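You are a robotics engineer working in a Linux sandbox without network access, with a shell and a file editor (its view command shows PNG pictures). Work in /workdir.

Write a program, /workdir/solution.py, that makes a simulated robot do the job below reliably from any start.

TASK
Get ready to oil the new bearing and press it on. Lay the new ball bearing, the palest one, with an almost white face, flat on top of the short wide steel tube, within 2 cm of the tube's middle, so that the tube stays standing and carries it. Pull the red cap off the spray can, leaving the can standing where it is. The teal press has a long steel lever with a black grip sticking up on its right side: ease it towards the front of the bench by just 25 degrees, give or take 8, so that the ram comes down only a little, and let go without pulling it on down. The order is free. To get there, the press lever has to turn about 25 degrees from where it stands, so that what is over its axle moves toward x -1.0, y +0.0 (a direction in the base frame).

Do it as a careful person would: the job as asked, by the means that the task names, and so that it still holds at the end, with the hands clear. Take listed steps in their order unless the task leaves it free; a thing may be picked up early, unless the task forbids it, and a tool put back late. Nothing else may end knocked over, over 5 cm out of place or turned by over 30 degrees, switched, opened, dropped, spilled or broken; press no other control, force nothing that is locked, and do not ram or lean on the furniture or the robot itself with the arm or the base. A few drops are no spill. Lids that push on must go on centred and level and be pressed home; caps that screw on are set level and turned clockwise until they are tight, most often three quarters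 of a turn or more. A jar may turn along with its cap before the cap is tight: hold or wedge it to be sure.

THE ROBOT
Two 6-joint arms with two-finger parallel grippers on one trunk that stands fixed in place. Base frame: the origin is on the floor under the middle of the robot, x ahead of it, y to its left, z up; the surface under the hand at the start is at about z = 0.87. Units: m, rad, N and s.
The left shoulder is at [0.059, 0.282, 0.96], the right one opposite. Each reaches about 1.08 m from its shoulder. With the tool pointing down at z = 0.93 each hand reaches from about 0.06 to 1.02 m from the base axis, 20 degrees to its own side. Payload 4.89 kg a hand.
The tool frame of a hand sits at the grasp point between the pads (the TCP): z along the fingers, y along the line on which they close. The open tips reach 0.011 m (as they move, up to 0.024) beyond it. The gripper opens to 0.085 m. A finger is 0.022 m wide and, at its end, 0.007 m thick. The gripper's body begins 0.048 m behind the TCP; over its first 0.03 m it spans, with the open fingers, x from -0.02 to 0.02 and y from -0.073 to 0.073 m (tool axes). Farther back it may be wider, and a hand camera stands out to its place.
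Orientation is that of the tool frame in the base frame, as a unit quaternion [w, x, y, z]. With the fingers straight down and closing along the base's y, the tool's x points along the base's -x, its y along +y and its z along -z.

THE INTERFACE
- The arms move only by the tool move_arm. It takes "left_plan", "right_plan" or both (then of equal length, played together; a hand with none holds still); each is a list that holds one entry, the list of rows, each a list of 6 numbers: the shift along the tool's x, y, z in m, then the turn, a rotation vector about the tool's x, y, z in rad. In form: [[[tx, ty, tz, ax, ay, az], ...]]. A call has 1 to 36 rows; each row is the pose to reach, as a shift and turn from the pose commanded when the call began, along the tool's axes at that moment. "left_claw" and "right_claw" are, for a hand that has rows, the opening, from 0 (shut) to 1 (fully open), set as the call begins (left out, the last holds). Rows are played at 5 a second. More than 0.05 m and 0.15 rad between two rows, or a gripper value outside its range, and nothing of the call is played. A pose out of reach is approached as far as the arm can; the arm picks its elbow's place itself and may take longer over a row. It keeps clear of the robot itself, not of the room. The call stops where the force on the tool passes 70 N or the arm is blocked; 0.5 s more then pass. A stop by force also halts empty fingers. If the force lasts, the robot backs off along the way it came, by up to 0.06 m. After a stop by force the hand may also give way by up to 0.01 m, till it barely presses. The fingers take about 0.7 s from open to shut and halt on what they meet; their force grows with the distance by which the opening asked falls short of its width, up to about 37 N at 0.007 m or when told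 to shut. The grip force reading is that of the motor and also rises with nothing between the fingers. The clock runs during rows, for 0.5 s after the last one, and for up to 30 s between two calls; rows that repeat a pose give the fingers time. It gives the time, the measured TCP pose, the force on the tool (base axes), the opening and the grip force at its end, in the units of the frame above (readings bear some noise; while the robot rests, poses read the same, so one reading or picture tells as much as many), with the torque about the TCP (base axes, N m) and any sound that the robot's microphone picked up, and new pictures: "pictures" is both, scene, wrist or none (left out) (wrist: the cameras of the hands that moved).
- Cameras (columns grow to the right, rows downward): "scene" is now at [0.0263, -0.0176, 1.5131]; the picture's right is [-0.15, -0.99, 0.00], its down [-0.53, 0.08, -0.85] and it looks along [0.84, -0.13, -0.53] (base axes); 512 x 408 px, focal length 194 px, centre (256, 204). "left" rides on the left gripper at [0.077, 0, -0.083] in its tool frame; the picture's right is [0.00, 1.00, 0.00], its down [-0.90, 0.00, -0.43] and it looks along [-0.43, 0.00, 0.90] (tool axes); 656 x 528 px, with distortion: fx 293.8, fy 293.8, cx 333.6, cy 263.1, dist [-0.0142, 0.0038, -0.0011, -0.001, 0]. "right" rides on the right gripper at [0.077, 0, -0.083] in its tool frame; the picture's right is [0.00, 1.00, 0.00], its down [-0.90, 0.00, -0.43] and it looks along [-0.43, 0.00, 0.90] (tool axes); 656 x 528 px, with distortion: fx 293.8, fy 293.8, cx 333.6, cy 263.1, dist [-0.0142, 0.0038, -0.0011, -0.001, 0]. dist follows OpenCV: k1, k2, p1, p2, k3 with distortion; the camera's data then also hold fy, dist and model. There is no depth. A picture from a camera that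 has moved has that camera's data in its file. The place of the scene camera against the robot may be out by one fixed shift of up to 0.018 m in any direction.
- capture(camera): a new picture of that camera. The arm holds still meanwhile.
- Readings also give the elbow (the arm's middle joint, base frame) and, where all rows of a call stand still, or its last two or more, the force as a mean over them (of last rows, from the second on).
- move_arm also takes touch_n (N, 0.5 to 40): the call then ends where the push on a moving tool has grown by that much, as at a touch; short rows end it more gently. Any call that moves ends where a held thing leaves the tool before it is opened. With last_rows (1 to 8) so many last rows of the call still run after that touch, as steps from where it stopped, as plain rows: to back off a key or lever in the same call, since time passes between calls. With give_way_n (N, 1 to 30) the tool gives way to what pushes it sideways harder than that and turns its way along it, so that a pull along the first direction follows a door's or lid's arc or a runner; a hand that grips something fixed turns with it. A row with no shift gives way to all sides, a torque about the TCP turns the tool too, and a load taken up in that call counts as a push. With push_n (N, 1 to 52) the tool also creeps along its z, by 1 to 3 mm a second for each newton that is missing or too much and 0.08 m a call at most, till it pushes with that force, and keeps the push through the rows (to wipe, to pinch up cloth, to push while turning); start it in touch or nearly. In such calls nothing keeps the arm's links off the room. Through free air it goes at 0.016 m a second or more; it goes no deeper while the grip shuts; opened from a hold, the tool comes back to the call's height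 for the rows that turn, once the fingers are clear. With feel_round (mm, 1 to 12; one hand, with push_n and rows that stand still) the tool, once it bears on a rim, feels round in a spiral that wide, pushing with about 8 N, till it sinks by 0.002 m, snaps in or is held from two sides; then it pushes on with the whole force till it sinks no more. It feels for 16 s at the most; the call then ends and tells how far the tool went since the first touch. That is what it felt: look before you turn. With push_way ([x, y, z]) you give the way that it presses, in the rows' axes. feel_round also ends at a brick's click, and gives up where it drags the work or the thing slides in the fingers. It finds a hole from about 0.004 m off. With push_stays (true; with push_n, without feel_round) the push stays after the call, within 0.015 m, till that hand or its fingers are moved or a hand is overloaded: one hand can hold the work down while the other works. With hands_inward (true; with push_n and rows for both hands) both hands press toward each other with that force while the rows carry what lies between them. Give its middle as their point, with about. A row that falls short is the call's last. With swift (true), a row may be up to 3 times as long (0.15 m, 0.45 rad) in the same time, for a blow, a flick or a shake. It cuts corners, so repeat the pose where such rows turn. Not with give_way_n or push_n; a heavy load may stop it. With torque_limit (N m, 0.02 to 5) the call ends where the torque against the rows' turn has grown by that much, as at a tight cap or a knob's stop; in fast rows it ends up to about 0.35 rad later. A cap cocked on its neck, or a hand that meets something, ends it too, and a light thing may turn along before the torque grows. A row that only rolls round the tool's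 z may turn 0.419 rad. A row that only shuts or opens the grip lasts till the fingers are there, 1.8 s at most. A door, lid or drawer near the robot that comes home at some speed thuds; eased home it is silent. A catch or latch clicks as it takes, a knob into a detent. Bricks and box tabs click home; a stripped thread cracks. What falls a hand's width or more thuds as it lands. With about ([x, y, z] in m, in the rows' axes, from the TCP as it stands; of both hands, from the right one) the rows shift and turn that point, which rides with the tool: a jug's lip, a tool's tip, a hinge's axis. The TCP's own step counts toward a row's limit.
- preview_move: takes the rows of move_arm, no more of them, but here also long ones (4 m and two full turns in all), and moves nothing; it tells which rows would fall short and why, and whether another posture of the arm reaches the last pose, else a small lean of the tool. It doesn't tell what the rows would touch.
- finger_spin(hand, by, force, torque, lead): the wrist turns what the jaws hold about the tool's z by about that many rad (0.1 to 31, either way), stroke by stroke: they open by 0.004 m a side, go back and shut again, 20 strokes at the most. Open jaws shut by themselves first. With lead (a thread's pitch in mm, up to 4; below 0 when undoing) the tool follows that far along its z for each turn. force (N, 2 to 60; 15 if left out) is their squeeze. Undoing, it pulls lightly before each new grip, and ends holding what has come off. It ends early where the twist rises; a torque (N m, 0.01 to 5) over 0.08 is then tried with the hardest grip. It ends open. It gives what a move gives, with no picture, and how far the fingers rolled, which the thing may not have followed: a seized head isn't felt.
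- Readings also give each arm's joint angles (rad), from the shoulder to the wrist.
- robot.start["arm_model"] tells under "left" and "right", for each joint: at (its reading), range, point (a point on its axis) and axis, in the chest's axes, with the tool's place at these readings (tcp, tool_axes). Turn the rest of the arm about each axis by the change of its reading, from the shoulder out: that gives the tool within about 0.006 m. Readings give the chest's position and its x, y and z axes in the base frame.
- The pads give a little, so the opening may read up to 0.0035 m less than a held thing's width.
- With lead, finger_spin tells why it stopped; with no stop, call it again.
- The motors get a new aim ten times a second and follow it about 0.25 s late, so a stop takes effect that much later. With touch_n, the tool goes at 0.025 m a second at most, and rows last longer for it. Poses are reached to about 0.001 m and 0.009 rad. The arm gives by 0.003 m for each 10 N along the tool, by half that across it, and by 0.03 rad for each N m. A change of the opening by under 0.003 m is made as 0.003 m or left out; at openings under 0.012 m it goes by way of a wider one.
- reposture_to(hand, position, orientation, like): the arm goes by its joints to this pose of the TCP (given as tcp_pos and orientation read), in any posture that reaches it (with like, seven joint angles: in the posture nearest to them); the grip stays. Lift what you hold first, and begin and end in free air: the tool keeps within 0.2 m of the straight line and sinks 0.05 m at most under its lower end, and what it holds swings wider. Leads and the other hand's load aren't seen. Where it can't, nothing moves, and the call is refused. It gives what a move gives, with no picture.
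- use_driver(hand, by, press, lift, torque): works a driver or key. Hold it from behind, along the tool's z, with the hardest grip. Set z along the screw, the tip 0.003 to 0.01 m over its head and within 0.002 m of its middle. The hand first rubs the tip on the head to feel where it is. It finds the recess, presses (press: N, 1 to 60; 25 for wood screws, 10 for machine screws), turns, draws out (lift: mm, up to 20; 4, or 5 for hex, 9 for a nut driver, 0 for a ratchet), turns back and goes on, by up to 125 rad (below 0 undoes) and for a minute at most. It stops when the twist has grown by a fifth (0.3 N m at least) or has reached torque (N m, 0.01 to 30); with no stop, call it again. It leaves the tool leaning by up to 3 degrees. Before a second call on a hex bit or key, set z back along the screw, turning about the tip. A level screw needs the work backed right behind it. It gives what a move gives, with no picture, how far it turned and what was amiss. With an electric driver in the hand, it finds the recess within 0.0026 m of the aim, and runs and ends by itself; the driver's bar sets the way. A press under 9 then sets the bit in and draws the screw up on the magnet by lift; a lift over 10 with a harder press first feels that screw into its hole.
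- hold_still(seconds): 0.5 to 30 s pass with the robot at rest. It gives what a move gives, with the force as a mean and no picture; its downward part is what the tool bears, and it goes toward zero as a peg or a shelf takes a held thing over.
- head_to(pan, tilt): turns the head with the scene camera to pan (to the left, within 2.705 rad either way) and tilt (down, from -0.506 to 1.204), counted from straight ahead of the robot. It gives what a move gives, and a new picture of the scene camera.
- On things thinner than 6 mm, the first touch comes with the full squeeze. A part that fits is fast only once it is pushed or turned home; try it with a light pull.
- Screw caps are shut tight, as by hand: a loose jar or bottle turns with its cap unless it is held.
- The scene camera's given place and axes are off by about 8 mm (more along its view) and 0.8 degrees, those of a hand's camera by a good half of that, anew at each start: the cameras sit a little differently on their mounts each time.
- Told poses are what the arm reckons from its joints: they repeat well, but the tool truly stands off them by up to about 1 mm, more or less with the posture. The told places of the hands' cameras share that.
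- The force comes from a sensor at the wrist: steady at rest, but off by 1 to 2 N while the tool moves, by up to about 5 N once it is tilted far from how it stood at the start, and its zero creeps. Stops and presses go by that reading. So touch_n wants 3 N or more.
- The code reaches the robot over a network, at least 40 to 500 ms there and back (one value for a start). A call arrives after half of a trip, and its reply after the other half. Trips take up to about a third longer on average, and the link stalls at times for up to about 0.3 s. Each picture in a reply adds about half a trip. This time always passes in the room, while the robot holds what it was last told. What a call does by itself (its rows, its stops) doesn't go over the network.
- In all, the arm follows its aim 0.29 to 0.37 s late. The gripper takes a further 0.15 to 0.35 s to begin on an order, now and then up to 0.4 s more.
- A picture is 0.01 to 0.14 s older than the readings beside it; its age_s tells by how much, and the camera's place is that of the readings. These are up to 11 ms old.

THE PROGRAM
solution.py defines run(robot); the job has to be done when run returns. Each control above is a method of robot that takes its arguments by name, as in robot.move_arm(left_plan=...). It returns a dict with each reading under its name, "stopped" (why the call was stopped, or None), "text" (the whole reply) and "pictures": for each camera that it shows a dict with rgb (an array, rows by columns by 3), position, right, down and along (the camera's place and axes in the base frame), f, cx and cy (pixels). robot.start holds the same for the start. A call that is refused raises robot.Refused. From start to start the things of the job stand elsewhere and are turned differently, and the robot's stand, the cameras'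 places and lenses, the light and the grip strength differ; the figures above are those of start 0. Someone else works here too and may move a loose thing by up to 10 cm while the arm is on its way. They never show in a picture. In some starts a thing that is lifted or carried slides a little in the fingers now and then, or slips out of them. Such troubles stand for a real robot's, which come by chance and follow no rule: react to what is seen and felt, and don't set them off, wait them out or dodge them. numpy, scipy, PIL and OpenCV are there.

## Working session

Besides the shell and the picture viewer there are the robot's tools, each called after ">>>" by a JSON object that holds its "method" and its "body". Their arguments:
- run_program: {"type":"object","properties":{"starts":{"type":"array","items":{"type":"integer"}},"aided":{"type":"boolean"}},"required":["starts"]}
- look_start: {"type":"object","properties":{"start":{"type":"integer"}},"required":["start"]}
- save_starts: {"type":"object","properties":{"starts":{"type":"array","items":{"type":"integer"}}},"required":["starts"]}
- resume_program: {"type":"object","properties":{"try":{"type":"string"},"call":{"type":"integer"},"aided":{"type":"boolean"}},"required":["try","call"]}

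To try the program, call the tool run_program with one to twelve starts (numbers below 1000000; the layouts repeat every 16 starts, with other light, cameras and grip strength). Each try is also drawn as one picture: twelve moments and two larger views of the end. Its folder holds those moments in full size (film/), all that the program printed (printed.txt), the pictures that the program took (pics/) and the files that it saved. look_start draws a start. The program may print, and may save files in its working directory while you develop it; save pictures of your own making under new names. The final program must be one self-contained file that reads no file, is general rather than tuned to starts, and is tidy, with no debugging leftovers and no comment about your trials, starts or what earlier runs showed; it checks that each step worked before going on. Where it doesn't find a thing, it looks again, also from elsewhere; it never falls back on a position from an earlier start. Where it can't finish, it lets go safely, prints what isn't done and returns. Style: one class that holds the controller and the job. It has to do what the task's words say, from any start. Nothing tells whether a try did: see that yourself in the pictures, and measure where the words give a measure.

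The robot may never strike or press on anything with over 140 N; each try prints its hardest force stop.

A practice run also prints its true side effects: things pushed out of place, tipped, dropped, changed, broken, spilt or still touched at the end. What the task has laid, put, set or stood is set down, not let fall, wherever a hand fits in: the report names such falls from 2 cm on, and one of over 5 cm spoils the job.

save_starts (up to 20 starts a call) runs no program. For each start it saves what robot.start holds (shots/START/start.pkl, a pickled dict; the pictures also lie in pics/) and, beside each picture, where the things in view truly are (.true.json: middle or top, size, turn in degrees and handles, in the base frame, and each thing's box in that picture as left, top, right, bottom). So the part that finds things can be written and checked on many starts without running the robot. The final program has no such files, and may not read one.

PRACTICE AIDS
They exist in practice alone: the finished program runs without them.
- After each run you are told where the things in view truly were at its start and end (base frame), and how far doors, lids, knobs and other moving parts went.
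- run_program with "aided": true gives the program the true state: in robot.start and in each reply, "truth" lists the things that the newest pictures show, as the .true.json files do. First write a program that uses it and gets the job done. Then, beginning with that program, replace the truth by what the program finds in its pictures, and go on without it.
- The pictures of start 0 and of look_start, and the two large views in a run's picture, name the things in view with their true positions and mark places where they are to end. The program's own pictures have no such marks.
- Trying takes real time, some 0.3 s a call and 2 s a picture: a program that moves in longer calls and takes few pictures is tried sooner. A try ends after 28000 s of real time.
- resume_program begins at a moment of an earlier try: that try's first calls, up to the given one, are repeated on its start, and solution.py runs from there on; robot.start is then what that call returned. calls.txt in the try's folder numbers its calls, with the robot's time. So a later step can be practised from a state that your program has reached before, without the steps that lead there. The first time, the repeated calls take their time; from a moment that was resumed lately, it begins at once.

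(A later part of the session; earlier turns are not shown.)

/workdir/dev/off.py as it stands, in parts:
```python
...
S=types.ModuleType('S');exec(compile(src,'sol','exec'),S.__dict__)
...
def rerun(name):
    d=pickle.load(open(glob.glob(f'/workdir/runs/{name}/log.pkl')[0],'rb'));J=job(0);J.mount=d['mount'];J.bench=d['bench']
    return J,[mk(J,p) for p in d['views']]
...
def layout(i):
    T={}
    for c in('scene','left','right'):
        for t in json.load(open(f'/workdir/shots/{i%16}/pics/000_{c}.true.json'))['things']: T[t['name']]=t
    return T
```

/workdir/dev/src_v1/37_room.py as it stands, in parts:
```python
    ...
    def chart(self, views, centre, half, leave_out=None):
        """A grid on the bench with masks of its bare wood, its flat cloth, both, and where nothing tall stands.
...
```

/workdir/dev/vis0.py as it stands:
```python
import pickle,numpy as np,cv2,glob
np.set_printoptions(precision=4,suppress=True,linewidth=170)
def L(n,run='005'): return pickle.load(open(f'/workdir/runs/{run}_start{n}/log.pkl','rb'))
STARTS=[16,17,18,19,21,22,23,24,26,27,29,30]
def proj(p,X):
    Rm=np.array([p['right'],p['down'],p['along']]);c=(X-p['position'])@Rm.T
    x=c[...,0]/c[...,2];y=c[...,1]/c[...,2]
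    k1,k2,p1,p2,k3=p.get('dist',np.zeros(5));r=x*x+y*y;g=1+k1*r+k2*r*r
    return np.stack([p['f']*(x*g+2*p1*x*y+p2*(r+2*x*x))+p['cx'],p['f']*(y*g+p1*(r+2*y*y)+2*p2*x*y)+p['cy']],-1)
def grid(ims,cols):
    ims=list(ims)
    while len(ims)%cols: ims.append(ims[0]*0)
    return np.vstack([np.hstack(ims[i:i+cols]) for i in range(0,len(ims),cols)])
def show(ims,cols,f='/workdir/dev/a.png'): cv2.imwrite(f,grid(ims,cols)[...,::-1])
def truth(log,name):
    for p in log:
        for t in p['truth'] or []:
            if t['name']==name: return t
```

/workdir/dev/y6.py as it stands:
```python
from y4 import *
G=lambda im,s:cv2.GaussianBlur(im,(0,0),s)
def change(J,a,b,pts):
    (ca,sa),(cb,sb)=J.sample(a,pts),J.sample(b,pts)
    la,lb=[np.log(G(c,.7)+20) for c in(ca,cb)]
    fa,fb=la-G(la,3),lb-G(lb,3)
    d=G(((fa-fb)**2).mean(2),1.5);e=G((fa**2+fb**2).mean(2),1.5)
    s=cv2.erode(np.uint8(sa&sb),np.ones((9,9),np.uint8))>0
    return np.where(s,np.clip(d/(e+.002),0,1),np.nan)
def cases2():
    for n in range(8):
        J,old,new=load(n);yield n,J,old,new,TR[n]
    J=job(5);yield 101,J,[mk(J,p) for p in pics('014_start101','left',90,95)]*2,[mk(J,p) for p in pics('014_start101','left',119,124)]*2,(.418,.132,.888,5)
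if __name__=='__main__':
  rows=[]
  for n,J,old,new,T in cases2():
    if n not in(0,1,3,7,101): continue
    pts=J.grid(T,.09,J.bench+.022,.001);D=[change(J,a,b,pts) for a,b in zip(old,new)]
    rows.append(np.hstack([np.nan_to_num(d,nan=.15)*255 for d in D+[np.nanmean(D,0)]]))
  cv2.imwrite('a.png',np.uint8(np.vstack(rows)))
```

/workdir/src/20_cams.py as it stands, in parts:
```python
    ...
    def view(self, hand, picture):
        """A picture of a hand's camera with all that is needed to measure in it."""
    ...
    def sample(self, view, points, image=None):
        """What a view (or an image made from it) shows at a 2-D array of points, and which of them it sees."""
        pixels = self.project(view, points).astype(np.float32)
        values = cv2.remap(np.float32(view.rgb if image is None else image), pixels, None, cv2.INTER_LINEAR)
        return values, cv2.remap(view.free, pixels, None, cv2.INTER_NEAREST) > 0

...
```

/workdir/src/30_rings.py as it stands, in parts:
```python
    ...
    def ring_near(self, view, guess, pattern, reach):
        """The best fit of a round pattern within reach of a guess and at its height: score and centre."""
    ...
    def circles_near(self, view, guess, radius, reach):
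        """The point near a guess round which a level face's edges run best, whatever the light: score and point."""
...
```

>>> {"method": "run_program", "body": {"starts": [8,9,10,11,12,13,14,15]}}

```text
start 8: the program ran to its end; ended at 387 s after 186 calls; force stops 0; side effects: none; picture: runs/016_start8/film.png
truly, at the start (base frame, m): new bearing middle [0.587, 0.42, 0.882], turned -120.0 degrees; wide drift tube middle [0.47, -0.042, 0.89], turned 92.0 degrees; penetrating oil can middle [0.374, -0.033, 0.951], turned 32.0 degrees; press lever middle [0.875, -0.378, 1.402], turned to 0.0 degrees (shut 0.0, open 190.0); press ram middle [0.78, -0.32, 1.325], slid to 0.0 (shut 0.0, open 0.112); lid middle [0.374, -0.033, 1.023], turned 32.0 degrees; pulley screw middle [0.614, 0.251, 0.885], turned -90.0 degrees; long bolt middle [0.608, 0.294, 0.884], turned 131.0 degrees; rubber foot middle [0.585, 0.229, 0.882], turned -90.0 degrees; narrow drift tube middle [0.58, -0.15, 0.9], turned -90.0 degrees; belt pulley middle [0.614, 0.251, 0.884], turned -90.0 degrees; long bolt middle [0.615, 0.283, 0.882], turned 13.0 degrees; long bolt middle [0.616, 0.274, 0.88], turned 147.0 degrees; long bolt middle [0.635, 0.299, 0.884], turned -3.0 degrees; short screw middle [0.631, 0.264, 0.881], turned 75.0 degrees; short driver bit middle [0.647, 0.242, 0.886], turned 61.0 degrees
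truly, at the end (base frame, m): new bearing middle [0.478, 0.331, 0.875], turned -165.0 degrees; wide drift tube middle [0.47, -0.042, 0.89], turned 92.0 degrees; penetrating oil can middle [0.374, -0.033, 0.951], turned 32.0 degrees; press lever middle [0.875, -0.378, 1.402], turned to 0.0 degrees (shut 0.0, open 190.0); rubber mallet middle [0.49, -0.37, 0.899], turned -82.0 degrees; motor end shield middle [0.651, 0.552, 0.916], turned -49.0 degrees; old bearing middle [0.638, 0.507, 0.882], turned -70.0 degrees; steel parts dish middle [0.65, -0.52, 0.891], turned -90.0 degrees; safety goggles middle [0.32, -0.27, 0.907], turned -80.0 degrees; press ram middle [0.78, -0.32, 1.325], slid to 0.0 (shut 0.0, open 0.112); long bolt middle [0.608, 0.294, 0.884], turned 131.0 degrees; long bolt middle [0.615, 0.283, 0.882], turned 13.0 degrees; grub screw middle [0.585, 0.261, 0.879], turned 131.0 degrees
truly, parts that move: press lever turns from 0 (shut) to 190 (open) degrees: 0 at the start, 0 to 0 on the way, 0 at the end; press ram slides from 0 (shut) to 112 (open) mm: 0 at the start, 0 to 0 on the way, 0 at the end; inner ring turns from 0 (shut) to 360 (open) degrees: 0 at the start, 0 to 0.3 on the way, 0.3 at the end; inner ring turns from 0 (shut) to 360 (open) degrees: 0 at the start, 0 to 0 on the way, 0 at the end; inner ring turns from 0 (shut) to 360 (open) degrees: 0 at the start, 0 to 0 on the way, 0 at the end; inner ring turns from 0 (shut) to 360 (open) degrees: 0.3 at the start, 0.3 to 0.3 on the way, 0.3 at the end; inner ring turns from 0 (shut) to 360 (open) degrees: 0.3 at the start, 0.3 to 0.3 on the way, 0.3 at the end
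At 65 s: the bearing is no longer where it was.
TEST: staged edge [ 0.479  0.332  0.893 -0.115 -0.   ]
At 146 s: staged.
At 227 s: a finger came down on something beside the bearing.
At 296 s: a finger came down on something beside the bearing.
At 364 s: a finger came down on something beside the bearing.
Not done: laying the bearing on the tube

start 9: the program ran to its end; ended at 193 s after 98 calls; force stops 0; side effects: none; picture: runs/016_start9/film.png
truly, at the start (base frame, m): new bearing middle [0.587, 0.42, 0.882], turned -120.0 degrees; wide drift tube middle [0.288, 0.026, 0.89], turned 104.0 degrees; penetrating oil can middle [0.422, -0.049, 0.951], turned 3.0 degrees; press lever middle [0.875, -0.378, 1.402], turned to 0.0 degrees (shut 0.0, open 190.0); press ram middle [0.78, -0.32, 1.325], slid to 0.0 (shut 0.0, open 0.112); lid middle [0.422, -0.049, 1.023], turned 3.0 degrees; pulley screw middle [0.614, 0.251, 0.885], turned -90.0 degrees; long bolt middle [0.608, 0.294, 0.884], turned 131.0 degrees; rubber foot middle [0.585, 0.229, 0.882], turned -90.0 degrees; narrow drift tube middle [0.58, -0.15, 0.9], turned -90.0 degrees; belt pulley middle [0.614, 0.251, 0.884], turned -90.0 degrees; long bolt middle [0.615, 0.283, 0.882], turned 13.0 degrees; long bolt middle [0.616, 0.274, 0.88], turned 147.0 degrees; long bolt middle [0.635, 0.299, 0.884], turned -3.0 degrees; short screw middle [0.631, 0.264, 0.881], turned 75.0 degrees; short driver bit middle [0.647, 0.242, 0.886], turned 61.0 degrees
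truly, at the end (base frame, m): new bearing middle [0.292, 0.024, 0.915], turned -74.0 degrees; wide drift tube middle [0.288, 0.026, 0.89], turned 104.0 degrees; penetrating oil can middle [0.422, -0.049, 0.951], turned 3.0 degrees; press lever middle [0.875, -0.378, 1.402], turned to 0.0 degrees (shut 0.0, open 190.0); rubber mallet middle [0.49, -0.37, 0.899], turned -82.0 degrees; motor end shield middle [0.651, 0.552, 0.916], turned -49.0 degrees; old bearing middle [0.638, 0.507, 0.882], turned -70.0 degrees; steel parts dish middle [0.65, -0.52, 0.891], turned -90.0 degrees; safety goggles middle [0.32, -0.27, 0.907], turned -80.0 degrees; press ram middle [0.78, -0.32, 1.325], slid to 0.0 (shut 0.0, open 0.112); long bolt middle [0.608, 0.294, 0.884], turned 131.0 degrees; long bolt middle [0.615, 0.283, 0.882], turned 13.0 degrees; grub screw middle [0.585, 0.261, 0.879], turned 131.0 degrees
truly, parts that move: press lever turns from 0 (shut) to 190 (open) degrees: 0 at the start, 0 to 0 on the way, 0 at the end; press ram slides from 0 (shut) to 112 (open) mm: 0 at the start, 0 to 0 on the way, 0 at the end; inner ring turns from 0 (shut) to 360 (open) degrees: 0 at the start, 0 to 0 on the way, -0 at the end; inner ring turns from 0 (shut) to 360 (open) degrees: 0 at the start, 0 to 0 on the way, -0 at the end; inner ring turns from 0 (shut) to 360 (open) degrees: 0 at the start, 0 to 0 on the way, 0 at the end; inner ring turns from 0 (shut) to 360 (open) degrees: -0 at the start, -0 to -0 on the way, -0 at the end
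TEST: staged edge [ 0.484  0.258  0.9   -0.115 -0.115]
At 81 s: staged.
All three steps are done.

start 10: the program ran to its end; ended at 549 s after 255 calls; force stops 0; side effects: none; picture: runs/016_start10/film.png
truly, at the start (base frame, m): new bearing middle [0.587, 0.37, 0.882], turned -120.0 degrees; wide drift tube middle [0.314, -0.036, 0.89], turned 34.0 degrees; penetrating oil can middle [0.361, 0.056, 0.951], turned -173.0 degrees; press lever middle [0.875, -0.428, 1.402], turned to 0.0 degrees (shut 0.0, open 190.0); press ram middle [0.78, -0.37, 1.325], slid to 0.0 (shut 0.0, open 0.112); lid middle [0.361, 0.056, 1.023], turned -173.0 degrees; narrow drift tube middle [0.58, -0.2, 0.9], turned -90.0 degrees; long bolt middle [0.608, 0.244, 0.884], turned 131.0 degrees; pulley screw middle [0.614, 0.201, 0.885], turned -90.0 degrees; grub screw middle [0.585, 0.211, 0.879], turned 131.0 degrees; long bolt middle [0.615, 0.233, 0.882], turned 13.0 degrees; inner ring middle [0.587, 0.37, 0.882], turned to 0.0 degrees (shut 0.0, open 360.0); long bolt middle [0.635, 0.249, 0.884], turned -3.0 degrees; belt pulley middle [0.614, 0.201, 0.884], turned -90.0 degrees; rubber foot middle [0.585, 0.179, 0.882], turned -90.0 degrees; long bolt middle [0.616, 0.224, 0.88], turned 147.0 degrees
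truly, at the end (base frame, m): new bearing middle [0.524, 0.239, 0.895], turned 13.0 degrees; wide drift tube middle [0.314, -0.036, 0.89], turned 34.0 degrees; penetrating oil can middle [0.361, 0.056, 0.951], turned -173.0 degrees; press lever middle [0.875, -0.428, 1.402], turned to 0.0 degrees (shut 0.0, open 190.0); rubber mallet middle [0.49, -0.42, 0.899], turned -82.0 degrees; safety goggles middle [0.32, -0.32, 0.907], turned -80.0 degrees; motor end shield middle [0.651, 0.502, 0.916], turned -49.0 degrees; press ram middle [0.78, -0.37, 1.325], slid to 0.0 (shut 0.0, open 0.112); old bearing middle [0.638, 0.457, 0.882], turned -70.0 degrees; steel parts dish middle [0.65, -0.57, 0.891], turned -90.0 degrees; inner ring middle [0.524, 0.239, 0.895], turned to 0.1 degrees (shut 0.0, open 360.0)
truly, parts that move: press lever turns from 0 (shut) to 190 (open) degrees: 0 at the start, 0 to 0 on the way, 0 at the end; press ram slides from 0 (shut) to 112 (open) mm: 0 at the start, 0 to 0 on the way, 0 at the end; inner ring turns from 0 (shut) to 360 (open) degrees: 0 at the start, 0 to 0.1 on the way, 0.1 at the end; inner ring turns from 0 (shut) to 360 (open) degrees: 0 at the start, 0 to 0 on the way, -0 at the end; inner ring turns from 0 (shut) to 360 (open) degrees: 0 at the start, 0 to 0 on the way, 0 at the end; inner ring turns from 0 (shut) to 360 (open) degrees: -0 at the start, -0 to -0 on the way, -0 at the end; inner ring turns from 0 (shut) to 360 (open) degrees: -0 at the start, -0 to -0 on the way, -0 at the end; inner ring turns from 0 (shut) to 360 (open) degrees: -0 at the start, -0 to -0 on the way, -0 at the end
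TEST: staged cloth [  0.52    0.259   0.896 102.775 -64.709]
At 102 s: staged.
At 210 s: the new bearing is not to be seen.
At 316 s: the new bearing is not to be seen.
At 422 s: the new bearing is not to be seen.
At 527 s: the new bearing is not to be seen.
Not done: laying the bearing on the tube

start 11: the program ran to its end; ended at 395 s after 190 calls; force stops 0; side effects: none; picture: runs/016_start11/film.png
truly, at the start (base frame, m): new bearing middle [0.587, 0.42, 0.882], turned -120.0 degrees; wide drift tube middle [0.411, -0.083, 0.89], turned -119.0 degrees; penetrating oil can middle [0.343, 0.016, 0.951], turned -121.0 degrees; press lever middle [0.875, -0.378, 1.402], turned to 0.0 degrees (shut 0.0, open 190.0); press ram middle [0.78, -0.32, 1.325], slid to 0.0 (shut 0.0, open 0.112); pulley screw middle [0.614, 0.251, 0.885], turned -90.0 degrees; long bolt middle [0.608, 0.294, 0.884], turned 131.0 degrees; rubber foot middle [0.585, 0.229, 0.882], turned -90.0 degrees; narrow drift tube middle [0.58, -0.15, 0.9], turned -90.0 degrees; belt pulley middle [0.614, 0.251, 0.884], turned -90.0 degrees; long bolt middle [0.615, 0.283, 0.882], turned 13.0 degrees; long bolt middle [0.616, 0.274, 0.88], turned 147.0 degrees; long bolt middle [0.635, 0.299, 0.884], turned -3.0 degrees; short screw middle [0.631, 0.264, 0.881], turned 75.0 degrees; short driver bit middle [0.647, 0.242, 0.886], turned 61.0 degrees; lid middle [0.343, 0.016, 1.023], turned -121.0 degrees
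truly, at the end (base frame, m): new bearing middle [0.482, 0.286, 0.875], turned 145.0 degrees; wide drift tube middle [0.411, -0.083, 0.89], turned -119.0 degrees; penetrating oil can middle [0.343, 0.016, 0.951], turned -121.0 degrees; press lever middle [0.875, -0.378, 1.402], turned to 0.0 degrees (shut 0.0, open 190.0); rubber mallet middle [0.49, -0.37, 0.899], turned -82.0 degrees; motor end shield middle [0.651, 0.552, 0.916], turned -49.0 degrees; old bearing middle [0.638, 0.507, 0.882], turned -70.0 degrees; steel parts dish middle [0.65, -0.52, 0.891], turned -90.0 degrees; safety goggles middle [0.32, -0.27, 0.907], turned -80.0 degrees; press ram middle [0.78, -0.32, 1.325], slid to 0.0 (shut 0.0, open 0.112)
truly, parts that move: press lever turns from 0 (shut) to 190 (open) degrees: 0 at the start, 0 to 0 on the way, 0 at the end; press ram slides from 0 (shut) to 112 (open) mm: 0 at the start, 0 to 0 on the way, 0 at the end; inner ring turns from 0 (shut) to 360 (open) degrees: 0 at the start, 0 to 0 on the way, -0 at the end; inner ring turns from 0 (shut) to 360 (open) degrees: 0 at the start, 0 to 0 on the way, 0 at the end; inner ring turns from 0 (shut) to 360 (open) degrees: 0 at the start, 0 to 0 on the way, 0 at the end; inner ring turns from 0 (shut) to 360 (open) degrees: -0 at the start, -0 to -0 on the way, -0 at the end; inner ring turns from 0 (shut) to 360 (open) degrees: -0 at the start, -0 to -0 on the way, -0 at the end
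TEST: staged edge [ 0.484  0.286  0.896  0.    -0.115]
At 84 s: staged.
At 166 s: a finger came down on something beside the bearing.
At 235 s: a finger came down on something beside the bearing.
At 304 s: a finger came down on something beside the bearing.
At 373 s: a finger came down on something beside the bearing.
Not done: laying the bearing on the tube

start 12: the program ran to its end; ended at 545 s after 255 calls; force stops 0; side effects: none; picture: runs/016_start12/film.png
truly, at the start (base frame, m): new bearing middle [0.587, 0.42, 0.882], turned -120.0 degrees; wide drift tube middle [0.284, -0.071, 0.89], turned 60.0 degrees; penetrating oil can middle [0.287, 0.059, 0.951], turned -113.0 degrees; press lever middle [0.875, -0.378, 1.402], turned to 0.0 degrees (shut 0.0, open 190.0); press ram middle [0.78, -0.32, 1.325], slid to 0.0 (shut 0.0, open 0.112); pulley screw middle [0.614, 0.251, 0.885], turned -90.0 degrees; long bolt middle [0.608, 0.294, 0.884], turned 131.0 degrees; rubber foot middle [0.585, 0.229, 0.882], turned -90.0 degrees; narrow drift tube middle [0.58, -0.15, 0.9], turned -90.0 degrees; belt pulley middle [0.614, 0.251, 0.884], turned -90.0 degrees; long bolt middle [0.615, 0.283, 0.882], turned 13.0 degrees; long bolt middle [0.616, 0.274, 0.88], turned 147.0 degrees; long bolt middle [0.635, 0.299, 0.884], turned -3.0 degrees; short screw middle [0.631, 0.264, 0.881], turned 75.0 degrees; short driver bit middle [0.647, 0.242, 0.886], turned 61.0 degrees; lid middle [0.287, 0.059, 1.023], turned -113.0 degrees
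truly, at the end (base frame, m): new bearing middle [0.379, 0.215, 0.888], turned -175.0 degrees; wide drift tube middle [0.284, -0.071, 0.89], turned 60.0 degrees; penetrating oil can middle [0.287, 0.059, 0.951], turned -113.0 degrees; press lever middle [0.875, -0.378, 1.402], turned to 0.0 degrees (shut 0.0, open 190.0); rubber mallet middle [0.49, -0.37, 0.899], turned -82.0 degrees; motor end shield middle [0.651, 0.552, 0.916], turned -49.0 degrees; old bearing middle [0.638, 0.507, 0.882], turned -70.0 degrees; steel parts dish middle [0.65, -0.52, 0.891], turned -90.0 degrees; safety goggles middle [0.32, -0.27, 0.907], turned -80.0 degrees; press ram middle [0.78, -0.32, 1.325], slid to 0.0 (shut 0.0, open 0.112); inner ring middle [0.379, 0.215, 0.888], turned to 0.0 degrees (shut 0.0, open 360.0)
truly, parts that move: press lever turns from 0 (shut) to 190 (open) degrees: 0 at the start, 0 to 0 on the way, 0 at the end; press ram slides from 0 (shut) to 112 (open) mm: 0 at the start, 0 to 0 on the way, 0 at the end; inner ring turns from 0 (shut) to 360 (open) degrees: 0 at the start, 0 to 0.1 on the way, 0 at the end; inner ring turns from 0 (shut) to 360 (open) degrees: 0 at the start, 0 to 0 on the way, 0 at the end; inner ring turns from 0 (shut) to 360 (open) degrees: 0 at the start, 0 to 0 on the way, 0 at the end; inner ring turns from 0 (shut) to 360 (open) degrees: 0.1 at the start, 0.1 to 0.1 on the way, 0.1 at the end; inner ring turns from 0 (shut) to 360 (open) degrees: 0 at the start, 0 to 0 on the way, 0 at the end
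TEST: staged wood [  0.38    0.236   0.89   94.589 -64.904]
At 102 s: staged.
At 208 s: the new bearing is not to be seen.
At 314 s: the new bearing is not to be seen.
At 419 s: the new bearing is not to be seen.
At 522 s: the new bearing is not to be seen.
Not done: laying the bearing on the tube

start 13: the program ran to its end; ended at 408 s after 190 calls; force stops 0; side effects: none; picture: runs/016_start13/film.png
truly, at the start (base frame, m): new bearing middle [0.587, 0.37, 0.882], turned -120.0 degrees; wide drift tube middle [0.445, 0.038, 0.89], turned -71.0 degrees; penetrating oil can middle [0.338, -0.078, 0.951], turned -26.0 degrees; press lever middle [0.875, -0.428, 1.402], turned to 0.0 degrees (shut 0.0, open 190.0); press ram middle [0.78, -0.37, 1.325], slid to 0.0 (shut 0.0, open 0.112); lid middle [0.338, -0.078, 1.023], turned -26.0 degrees; narrow drift tube middle [0.58, -0.2, 0.9], turned -90.0 degrees; long bolt middle [0.608, 0.244, 0.884], turned 131.0 degrees; pulley screw middle [0.614, 0.201, 0.885], turned -90.0 degrees; grub screw middle [0.585, 0.211, 0.879], turned 131.0 degrees; long bolt middle [0.615, 0.233, 0.882], turned 13.0 degrees; inner ring middle [0.587, 0.37, 0.882], turned to 0.0 degrees (shut 0.0, open 360.0); long bolt middle [0.635, 0.249, 0.884], turned -3.0 degrees; belt pulley middle [0.614, 0.201, 0.884], turned -90.0 degrees; rubber foot middle [0.585, 0.179, 0.882], turned -90.0 degrees; long bolt middle [0.616, 0.224, 0.88], turned 147.0 degrees
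truly, at the end (base frame, m): new bearing middle [0.482, 0.275, 0.875], turned -135.0 degrees; wide drift tube middle [0.445, 0.038, 0.89], turned -71.0 degrees; penetrating oil can middle [0.338, -0.078, 0.951], turned -26.0 degrees; press lever middle [0.875, -0.428, 1.402], turned to 0.0 degrees (shut 0.0, open 190.0); rubber mallet middle [0.49, -0.42, 0.899], turned -82.0 degrees; safety goggles middle [0.32, -0.32, 0.907], turned -80.0 degrees; motor end shield middle [0.651, 0.502, 0.916], turned -49.0 degrees; old bearing middle [0.638, 0.457, 0.882], turned -70.0 degrees; press ram middle [0.78, -0.37, 1.325], slid to 0.0 (shut 0.0, open 0.112); steel parts dish middle [0.65, -0.57, 0.891], turned -90.0 degrees; inner ring middle [0.482, 0.275, 0.875], turned to -0.0 degrees (shut 0.0, open 360.0)
truly, parts that move: press lever turns from 0 (shut) to 190 (open) degrees: 0 at the start, 0 to 0 on the way, 0 at the end; press ram slides from 0 (shut) to 112 (open) mm: 0 at the start, 0 to 0 on the way, 0 at the end; inner ring turns from 0 (shut) to 360 (open) degrees: 0 at the start, 0 to 0 on the way, -0 at the end; inner ring turns from 0 (shut) to 360 (open) degrees: 0 at the start, 0 to 0 on the way, 0 at the end; inner ring turns from 0 (shut) to 360 (open) degrees: 0 at the start, 0 to 0 on the way, 0 at the end; inner ring turns from 0 (shut) to 360 (open) degrees: -0 at the start, -0 to -0 on the way, -0 at the end
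TEST: staged edge [0.483 0.275 0.893 0.23  0.115]
At 88 s: staged.
At 176 s: a finger came down on something beside the bearing.
At 246 s: a finger came down on something beside the bearing.
At 317 s: a finger came down on something beside the bearing.
At 386 s: a finger came down on something beside the bearing.
Not done: laying the bearing on the tube

start 14: the program ran to its end; ended at 214 s after 105 calls; force stops 0; side effects: none; picture: runs/016_start14/film.png
truly, at the start (base frame, m): new bearing middle [0.587, 0.32, 0.882], turned -120.0 degrees; wide drift tube middle [0.447, -0.169, 0.89], turned -75.0 degrees; penetrating oil can middle [0.435, -0.082, 0.951], turned 46.0 degrees; press lever middle [0.875, -0.478, 1.402], turned to 0.0 degrees (shut 0.0, open 190.0); lid middle [0.435, -0.082, 1.023], turned 46.0 degrees; narrow drift tube middle [0.58, -0.25, 0.9], turned -90.0 degrees; inner ring middle [0.587, 0.32, 0.882], turned to 0.0 degrees (shut 0.0, open 360.0); long bolt middle [0.608, 0.194, 0.884], turned 131.0 degrees; long bolt middle [0.635, 0.199, 0.884], turned -3.0 degrees; long bolt middle [0.615, 0.183, 0.882], turned 13.0 degrees; grub screw middle [0.585, 0.161, 0.879], turned 131.0 degrees; pulley screw middle [0.614, 0.151, 0.885], turned -90.0 degrees; long bolt middle [0.616, 0.174, 0.88], turned 147.0 degrees; belt pulley middle [0.614, 0.151, 0.884], turned -90.0 degrees; rubber foot middle [0.585, 0.129, 0.882], turned -90.0 degrees; short screw middle [0.631, 0.164, 0.881], turned 75.0 degrees
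truly, at the end (base frame, m): new bearing middle [0.447, -0.169, 0.915], turned 121.0 degrees; wide drift tube middle [0.447, -0.169, 0.89], turned -75.0 degrees; penetrating oil can middle [0.435, -0.082, 0.951], turned 46.0 degrees; press lever middle [0.875, -0.478, 1.402], turned to 0.0 degrees (shut 0.0, open 190.0); rubber mallet middle [0.49, -0.47, 0.899], turned -82.0 degrees; safety goggles middle [0.32, -0.37, 0.907], turned -80.0 degrees; press ram middle [0.78, -0.42, 1.325], slid to 0.0 (shut 0.0, open 0.112); motor end shield middle [0.651, 0.452, 0.916], turned -49.0 degrees; old bearing middle [0.638, 0.407, 0.882], turned -70.0 degrees; steel parts dish middle [0.65, -0.62, 0.891], turned -90.0 degrees; narrow drift tube middle [0.58, -0.25, 0.9], turned -90.0 degrees
truly, parts that move: press lever turns from 0 (shut) to 190 (open) degrees: 0 at the start, 0 to 0 on the way, 0 at the end; inner ring turns from 0 (shut) to 360 (open) degrees: 0 at the start, 0 to 0 on the way, 0 at the end; inner ring turns from 0 (shut) to 360 (open) degrees: 0 at the start, 0 to 0 on the way, 0 at the end; inner ring turns from 0 (shut) to 360 (open) degrees: 0 at the start, 0 to 0 on the way, 0 at the end; inner ring turns from 0 (shut) to 360 (open) degrees: 0 at the start, 0 to 0 on the way, 0 at the end; inner ring turns from 0 (shut) to 360 (open) degrees: 0 at the start, 0 to 0 on the way, 0 at the end; inner ring turns from 0 (shut) to 360 (open) degrees: 0 at the start, 0 to 0 on the way, 0 at the end; inner ring turns from 0 (shut) to 360 (open) degrees: 0 at the start, 0 to 0 on the way, 0 at the end
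TEST: staged cloth [  0.531   0.276   0.897 111.545 -65.133]
At 96 s: staged.
All three steps are done.

start 15: the program ran to its end; ended at 210 s after 105 calls; force stops 0; side effects: none; picture: runs/016_start15/film.png
truly, at the start (base frame, m): new bearing middle [0.637, 0.37, 0.882], turned -120.0 degrees; wide drift tube middle [0.412, -0.139, 0.89], turned -136.0 degrees; penetrating oil can middle [0.359, 0.066, 0.951], turned 67.0 degrees; press lever middle [0.925, -0.428, 1.402], turned to 0.0 degrees (shut 0.0, open 190.0); lid middle [0.359, 0.066, 1.023], turned 67.0 degrees; press ram middle [0.83, -0.37, 1.325], slid to 0.0 (shut 0.0, open 0.112); narrow drift tube middle [0.63, -0.2, 0.9], turned -90.0 degrees; safety goggles middle [0.371, -0.324, 0.907], turned -78.0 degrees; long bolt middle [0.658, 0.244, 0.884], turned 131.0 degrees; grub screw middle [0.635, 0.211, 0.879], turned 131.0 degrees; inner ring middle [0.637, 0.37, 0.882], turned to 0.0 degrees (shut 0.0, open 360.0); pulley screw middle [0.664, 0.201, 0.885], turned -90.0 degrees; long bolt middle [0.665, 0.233, 0.882], turned 13.0 degrees; rubber foot middle [0.635, 0.179, 0.882], turned -90.0 degrees; belt pulley middle [0.664, 0.201, 0.884], turned -90.0 degrees; long bolt middle [0.685, 0.249, 0.884], turned -3.0 degrees
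truly, at the end (base frame, m): new bearing middle [0.414, -0.139, 0.915], turned -15.0 degrees; wide drift tube middle [0.412, -0.139, 0.89], turned -136.0 degrees; penetrating oil can middle [0.359, 0.066, 0.951], turned 67.0 degrees; press lever middle [0.925, -0.428, 1.402], turned to 0.0 degrees (shut 0.0, open 190.0); rubber mallet middle [0.54, -0.42, 0.899], turned -82.0 degrees; safety goggles middle [0.371, -0.324, 0.907], turned -78.0 degrees; motor end shield middle [0.701, 0.502, 0.916], turned -49.0 degrees; old bearing middle [0.688, 0.457, 0.882], turned -70.0 degrees; steel parts dish middle [0.7, -0.57, 0.891], turned -90.0 degrees
truly, parts that move: press lever turns from 0 (shut) to 190 (open) degrees: 0 at the start, 0 to 0 on the way, 0 at the end; press ram slides from 0 (shut) to 112 (open) mm: 0 at the start, 0 to 0 on the way, 0 at the end; inner ring turns from 0 (shut) to 360 (open) degrees: 0 at the start, 0 to 0.1 on the way, 0.1 at the end; inner ring turns from 0 (shut) to 360 (open) degrees: 0 at the start, 0 to 0.1 on the way, 0.1 at the end; inner ring turns from 0 (shut) to 360 (open) degrees: 0 at the start, 0 to 0 on the way, 0 at the end; inner ring turns from 0 (shut) to 360 (open) degrees: 0.1 at the start, 0.1 to 0.1 on the way, 0.1 at the end; inner ring turns from 0 (shut) to 360 (open) degrees: 0.1 at the start, 0.1 to 0.1 on the way, 0.1 at the end; inner ring turns from 0 (shut) to 360 (open) degrees: 0.1 at the start, 0.1 to 0.1 on the way, 0.1 at the end
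TEST: staged wood [  0.494   0.263   0.89   87.364 -65.148]
At 97 s: staged.
All three steps are done.
```

```bash
cd /workdir/runs; for i in 9 10 12 14 15; do echo == $i; grep -h "standing_bearing" 016_start$i/log.txt | sed 's/\[\[.*\]\] ->/->/' | cut -c1-170; done; grep -A16 "standing_bearing" 016_start14/log.txt | cut -c1-150 | head -8; echo; grep -h "confirm\|find_new" 016_start8/log.txt | cut -c1-170 | head -8; grep -B7 -A1 -m1 "TEXT" <(sed -n '/standing_bearing/,$p' 016_start11/log.txt) | cut -c1-200
```

```text
== 9
120.6 standing_bearing [ns [view22 view23 view24 view25 view26 view27]] -> [[0.4791 0.258  0.895 ] 150]
== 10
145.6 standing_bearing [ns [view22 view23 view24 view25 view26 view27]] -> None
251.0 standing_bearing [ns [view46 view47 view48 view49 view50 view51]] -> None
358.5 standing_bearing [ns [view70 view71 view72 view73 view74 view75]] -> None
463.2 standing_bearing [ns [view94 view95 view96 view97 view98 view99]] -> None
== 12
145.6 standing_bearing [ns [view22 view23 view24 view25 view26 view27]] -> None
250.3 standing_bearing [ns [view46 view47 view48 view49 view50 view51]] -> None
356.9 standing_bearing [ns [view70 view71 view72 view73 view74 view75]] -> None
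459.5 standing_bearing [ns [view94 view95 view96 view97 view98 view99]] -> None
== 14
138.1 standing_bearing [ns [view22 view23 view24 view25 view26 view27]] -> [[0.5371 0.2548 0.8948] 15]
== 15
137.9 standing_bearing [ns [view22 view23 view24 view25 view26 view27]] -> [[0.4878 0.2422 0.895 ] 15]
138.1 standing_bearing [ns [view22 view23 view24 view25 view26 view27]] -> [[0.5371 0.2548 0.8948] 15]
142.6 l n12 {'left_claw': 0.0} [0.5438, 0.2259, 1.1191] F [0.4, -0.1, -0.5] [-0.5, 0.1, 0.1] gap 0.0 33.8  
144.5 l n6  [0.5449, 0.226, 0.9608] F [0.5, 0.0, -0.1] [-0.6, 0.4, 0.1] gap 0.0 33.9  
148.0 l n14 {'touch_n': 4} [0.5454, 0.2263, 0.9201] F [0.1, 0.2, -0.3] [-0.5, 0.7, 0.0] gap 0.0 34.1  
151.3 l n13 {'touch_n': 4} [0.5349, 0.2618, 0.9207] F [0.3, -0.4, -0.9] [-0.4, 0.4, 0.0] gap 0.0 34.0  
154.6 l n13  [0.4185, 0.4994, 1.2195] F [0.7, -0.4, -0.5] [0.0, 0.0, 0.1] gap 0.0 33.7  
156.5 l n1 {'left_claw': 1.0} [0.4187, 0.5004, 1.2194] F [0.4, -0.1, -0.3] [-0.1, 0.1, 0.0] gap 0.0851 0.0  
159.2 l n10  [0.4874, 0.2158, 1.1184] F [-0.4, -0.4, 0.0] [0.4, 0.3, 0.3] gap 0.0851 0.1  

57.3 find_new_bearing [] -> [0.5863 0.4224 0.8881]
64.8 confirm [view17 bearing [0.5863 0.4224 0.8881] 0.0200] RAISED RuntimeError('the bearing is no longer where it was')
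119.9 find_new_bearing [] -> [0.5857 0.4225 0.8876]
128.2 confirm [view30 bearing [0.5857 0.4225 0.8876] 0.0200] -> [0.5856 0.4222 0.8876]
130.1 confirm [view31 bearing [0.5856 0.4222 0.8876] 0.0080] -> [0.586  0.4222 0.8876]
213.9 find_new_bearing [] -> [0.4768 0.3344 0.8819]
221.4 confirm [view44 bearing [0.4768 0.3344 0.8819] 0.0200] -> [0.4786 0.3335 0.8819]
223.3 confirm [view45 bearing [0.4786 0.3335 0.8819] 0.0080] -> [0.479  0.3338 0.8819]
   view31 left
161.2 confirm [view31 bearing [0.4833 0.2867 0.8808] 0.0200] -> [0.4839 0.2862 0.8808]
163.0 l n4  [0.4842, 0.2861, 0.9161] F [-0.5, 1.2, 0.3] [0.5, 0.0, 0.0] gap 0.0552 0.0  
   view32 left
163.0 confirm [view32 bearing [0.4839 0.2862 0.8808] 0.0080] -> [0.484  0.2864 0.8808]
164.4 l n2  [0.4841, 0.2872, 0.9088] F [-0.3, 0.3, -0.3] [0.6, 0.1, -0.1] gap 0.0552 0.0  
166.3 l n9 {'touch_n': 4} [0.4847, 0.2865, 0.8969] F [-0.2, 0.2, 1.1] [0.6, 0.1, -0.3] gap 0.0552 0.1 stopped in row 7 (left hand): the force on the tool changed by as much as was asked; the commanded
   TEXT time: 166.3 | left_tcp_pos: [0.4847, 0.2865, 0.8969] | left_orientation: [0.001, 0.793, -0.609, 0.003] | left_ft_force: [-0.2, 0.2, 1.1] | left_moment: [-0.07, -0.03, 0.01] | left_finger_gap: 
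171.6 l n22  [0.4195, 0.4988, 1.2209] F [0.2, 0.6, -0.4] [0.7, 0.4, 0.4] gap 0.0552 0.1  
```

```bash
cd /workdir/dev; cat > y9.py <<'E'
from y6 import *
import types
def traced(fn,name,*a):
    keep={}
    def tr(f,e,x):
        if f.f_code.co_name!=name: return None
        if e=='return': keep.update(f.f_locals)
        return tr
    sys.settrace(tr)
    try: r=fn(*a)
    finally: sys.settrace(None)
    return r,keep
TR2={9:(.48,.258,.88,0),10:(.524,.239,.895,13),12:(.379,.215,.888,5),14:(.539,.256,.895,21),15:(.493,.242,.888,-3)}
def load2(n,run='016'):
    J,V=rerun(f'{run}_start{n}');lay=layout(n);top=np.array(lay['new bearing']['centre'])+(0,0,.0055);tube=np.array(lay['wide drift tube']['centre'])
    J.can=np.array(lay['penetrating oil can']['centre'])+(0,0,.095);old=V[11:17]
    return J,types.SimpleNamespace(views=old,top=top,chart=J.chart(old,(top+tube)/2,.42,top)),V[22:28],V
if __name__=='__main__':
    rows=[]
    for n in(10,12,9):
        J,b,new,V=load2(n);r,k=traced(J.standing_bearing,'standing_bearing',b,new);T=TR2[n]
        i,j=np.unravel_index(np.linalg.norm(k['points'][...,:2]-T[:2],axis=2).argmin(),k['solid'].shape);sl=np.s_[i-40:i+40,j-40:j+40]
        print(n,r,k['scores'].max(0)[sl].max(),k['was_open'][i,j])
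        rows.append(np.hstack([cv2.resize(np.float32(np.nan_to_num(d[sl],nan=.2)),(160,160))*255 for d in [*k['changes'],k['solid'],k['was_open']]]))
    im=np.dstack([np.uint8(np.vstack(rows))]*3)
    J,V=rerun('016_start8');top=np.array([.5863,.4224,.8881]);t=[]
    for v in(V[17],V[30]):
        print(J.ring_near(v,top,S.BEARING,.023),v.tool[0],v.gap);x=np.uint8(v.rgb)[...,::-1].copy();x[v.free==0]//=2;t.append(cv2.resize(x,(640,515)))
    cv2.imwrite('a.png',np.vstack([im,np.hstack(t)]))
E
python y9.py 2>&1 | grep -v Warn; sed -n '/find_new/,/RAISED/p' ../runs/016_start8/log.txt | head -8 | cut -c1-200
```

```text
10 None 0.29153895 True
12 None 0.22312918 True
9 (array([0.4795, 0.2575, 0.895 ]), 150) 0.5178613 True
(np.float32(0.40760586), array([0.5894, 0.4211, 0.8881])) [0.5865 0.4221 0.9773] 0.0554
(np.float32(0.81524754), array([0.5855, 0.4221, 0.8881])) [0.5851 0.4231 0.9784] 0.0554
57.3 find_new_bearing [] -> [0.5863 0.4224 0.8881]
57.3 way_to_tube [[ 0.5863  0.4224  0.8881 20.      0.    ] [arr(561, 561, 3) arr(561, 561) arr(561, 561) arr(561, 561) arr(561, 561)]] -> [[ 0.5863  0.4224  0.9654 20.      0.    ] [   0.5863    0.42
62.9 l n12 {'left_claw': 0.6470588235294117} [0.5861, 0.422, 1.1208] F [1.0, -0.7, -0.1] [0.0, 0.0, -0.3] gap 0.0554 0.2  
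64.8 l n6  [0.5865, 0.4221, 0.9773] F [0.8, -0.2, 1.0] [0.3, -0.1, -0.4] gap 0.0554 0.1  
   view17 left
64.8 confirm [view17 bearing [0.5863 0.4224 0.8881] 0.0200] RAISED RuntimeError('the bearing is no longer where it was')
119.9 find_new_bearing [] -> [0.5857 0.4225 0.8876]
119.9 way_to_tube [[ 0.5857  0.4225  0.8876 20.      0.    ] [arr(561, 561, 3) arr(561, 561) arr(561, 561) arr(561, 561) arr(561, 561)]] -> [[ 0.5857  0.4225  0.9657 20.      0.    ] [ 0.5857  0.4225 
```

View /workdir/dev/a.png

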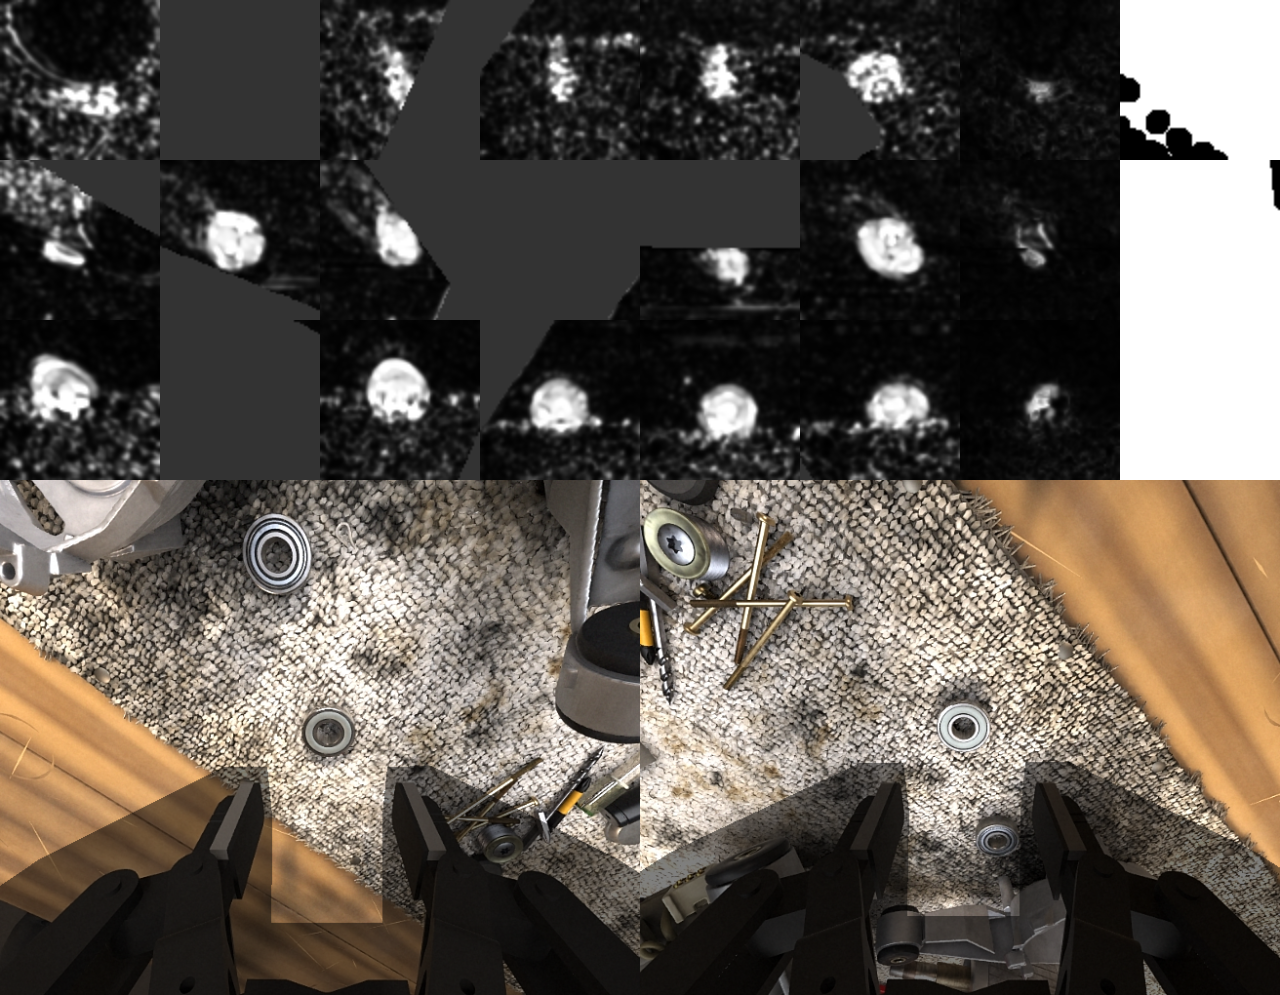

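```bash
cd /workdir/dev; cat > z1.py <<'E'
from off import *
import re,os
rng=np.random.default_rng(0);A=[];N=[]
for f in sorted(glob.glob('/workdir/runs/01[0156]_*/log.txt')):
    name=f.split('/')[-2];t=open(f).read()
    ms=re.findall(r'confirm \[view(\d+) bearing \[([^\]]*)\] ([\d.]+)\]',t)
    if not ms: continue
    J,V=rerun(name)
    for k,g,r in ms:
        v=V[int(k)];g=np.array(g.split(),float);r=float(r)
        s1,t1=J.ring_near(v,g,S.BEARING,r+.003);s2,t2=J.circles_near(v,g,S.BEARING_RADIUS,r+.003)
        A.append((r,s1,s2,np.linalg.norm(t1-t2)*1000))
        if s1<.65 or s2<.55 or A[-1][3]>1.2: print(name,k,np.round(A[-1],2))
        for _ in range(3):
            a=rng.uniform(0,6.28);o=g+rng.uniform(.055,.07)*np.array([np.cos(a),np.sin(a),0])
            if J.sample(v,o[None,None])[1].all(): N.append((r,J.ring_near(v,o,S.BEARING,r+.003)[0],J.circles_near(v,o,S.BEARING_RADIUS,r+.003)[0]))
A,N=np.array(A),np.array(N)
for r in(.02,.008): print(r,len(A[A[:,0]==r]),np.percentile(A[A[:,0]==r],(0,10,50,100),axis=0)[:,1:].T.round(2).tolist(),'neg',np.percentile(N[N[:,0]==r],(50,90,99,100),axis=0)[:,1:].T.round(2).tolist())
E
python z1.py 2>&1 | grep -v Warn
```

```text
016_start11 18 [0.01 0.63 0.91 0.22]
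016_start8 17 [0.02 0.41 0.9  2.39]
016_start8 45 [0.01 0.6  0.89 0.28]
016_start8 59 [0.01 0.59 0.88 0.5 ]
016_start8 73 [0.01 0.6  0.89 0.48]
0.02 54 [[0.41, 0.76, 0.87, 0.94], [0.9, 0.91, 0.94, 0.97], [0.04, 0.13, 0.38, 2.39]] neg [[0.2, 0.3, 0.38, 0.39], [0.14, 19.74, 44.8, 61.04]]
0.008 53 [[0.59, 0.69, 0.79, 0.93], [0.87, 0.89, 0.93, 0.97], [0.04, 0.09, 0.24, 0.89]] neg [[0.13, 0.2, 0.27, 0.28], [0.1, 0.4, 0.57, 0.59]]
```

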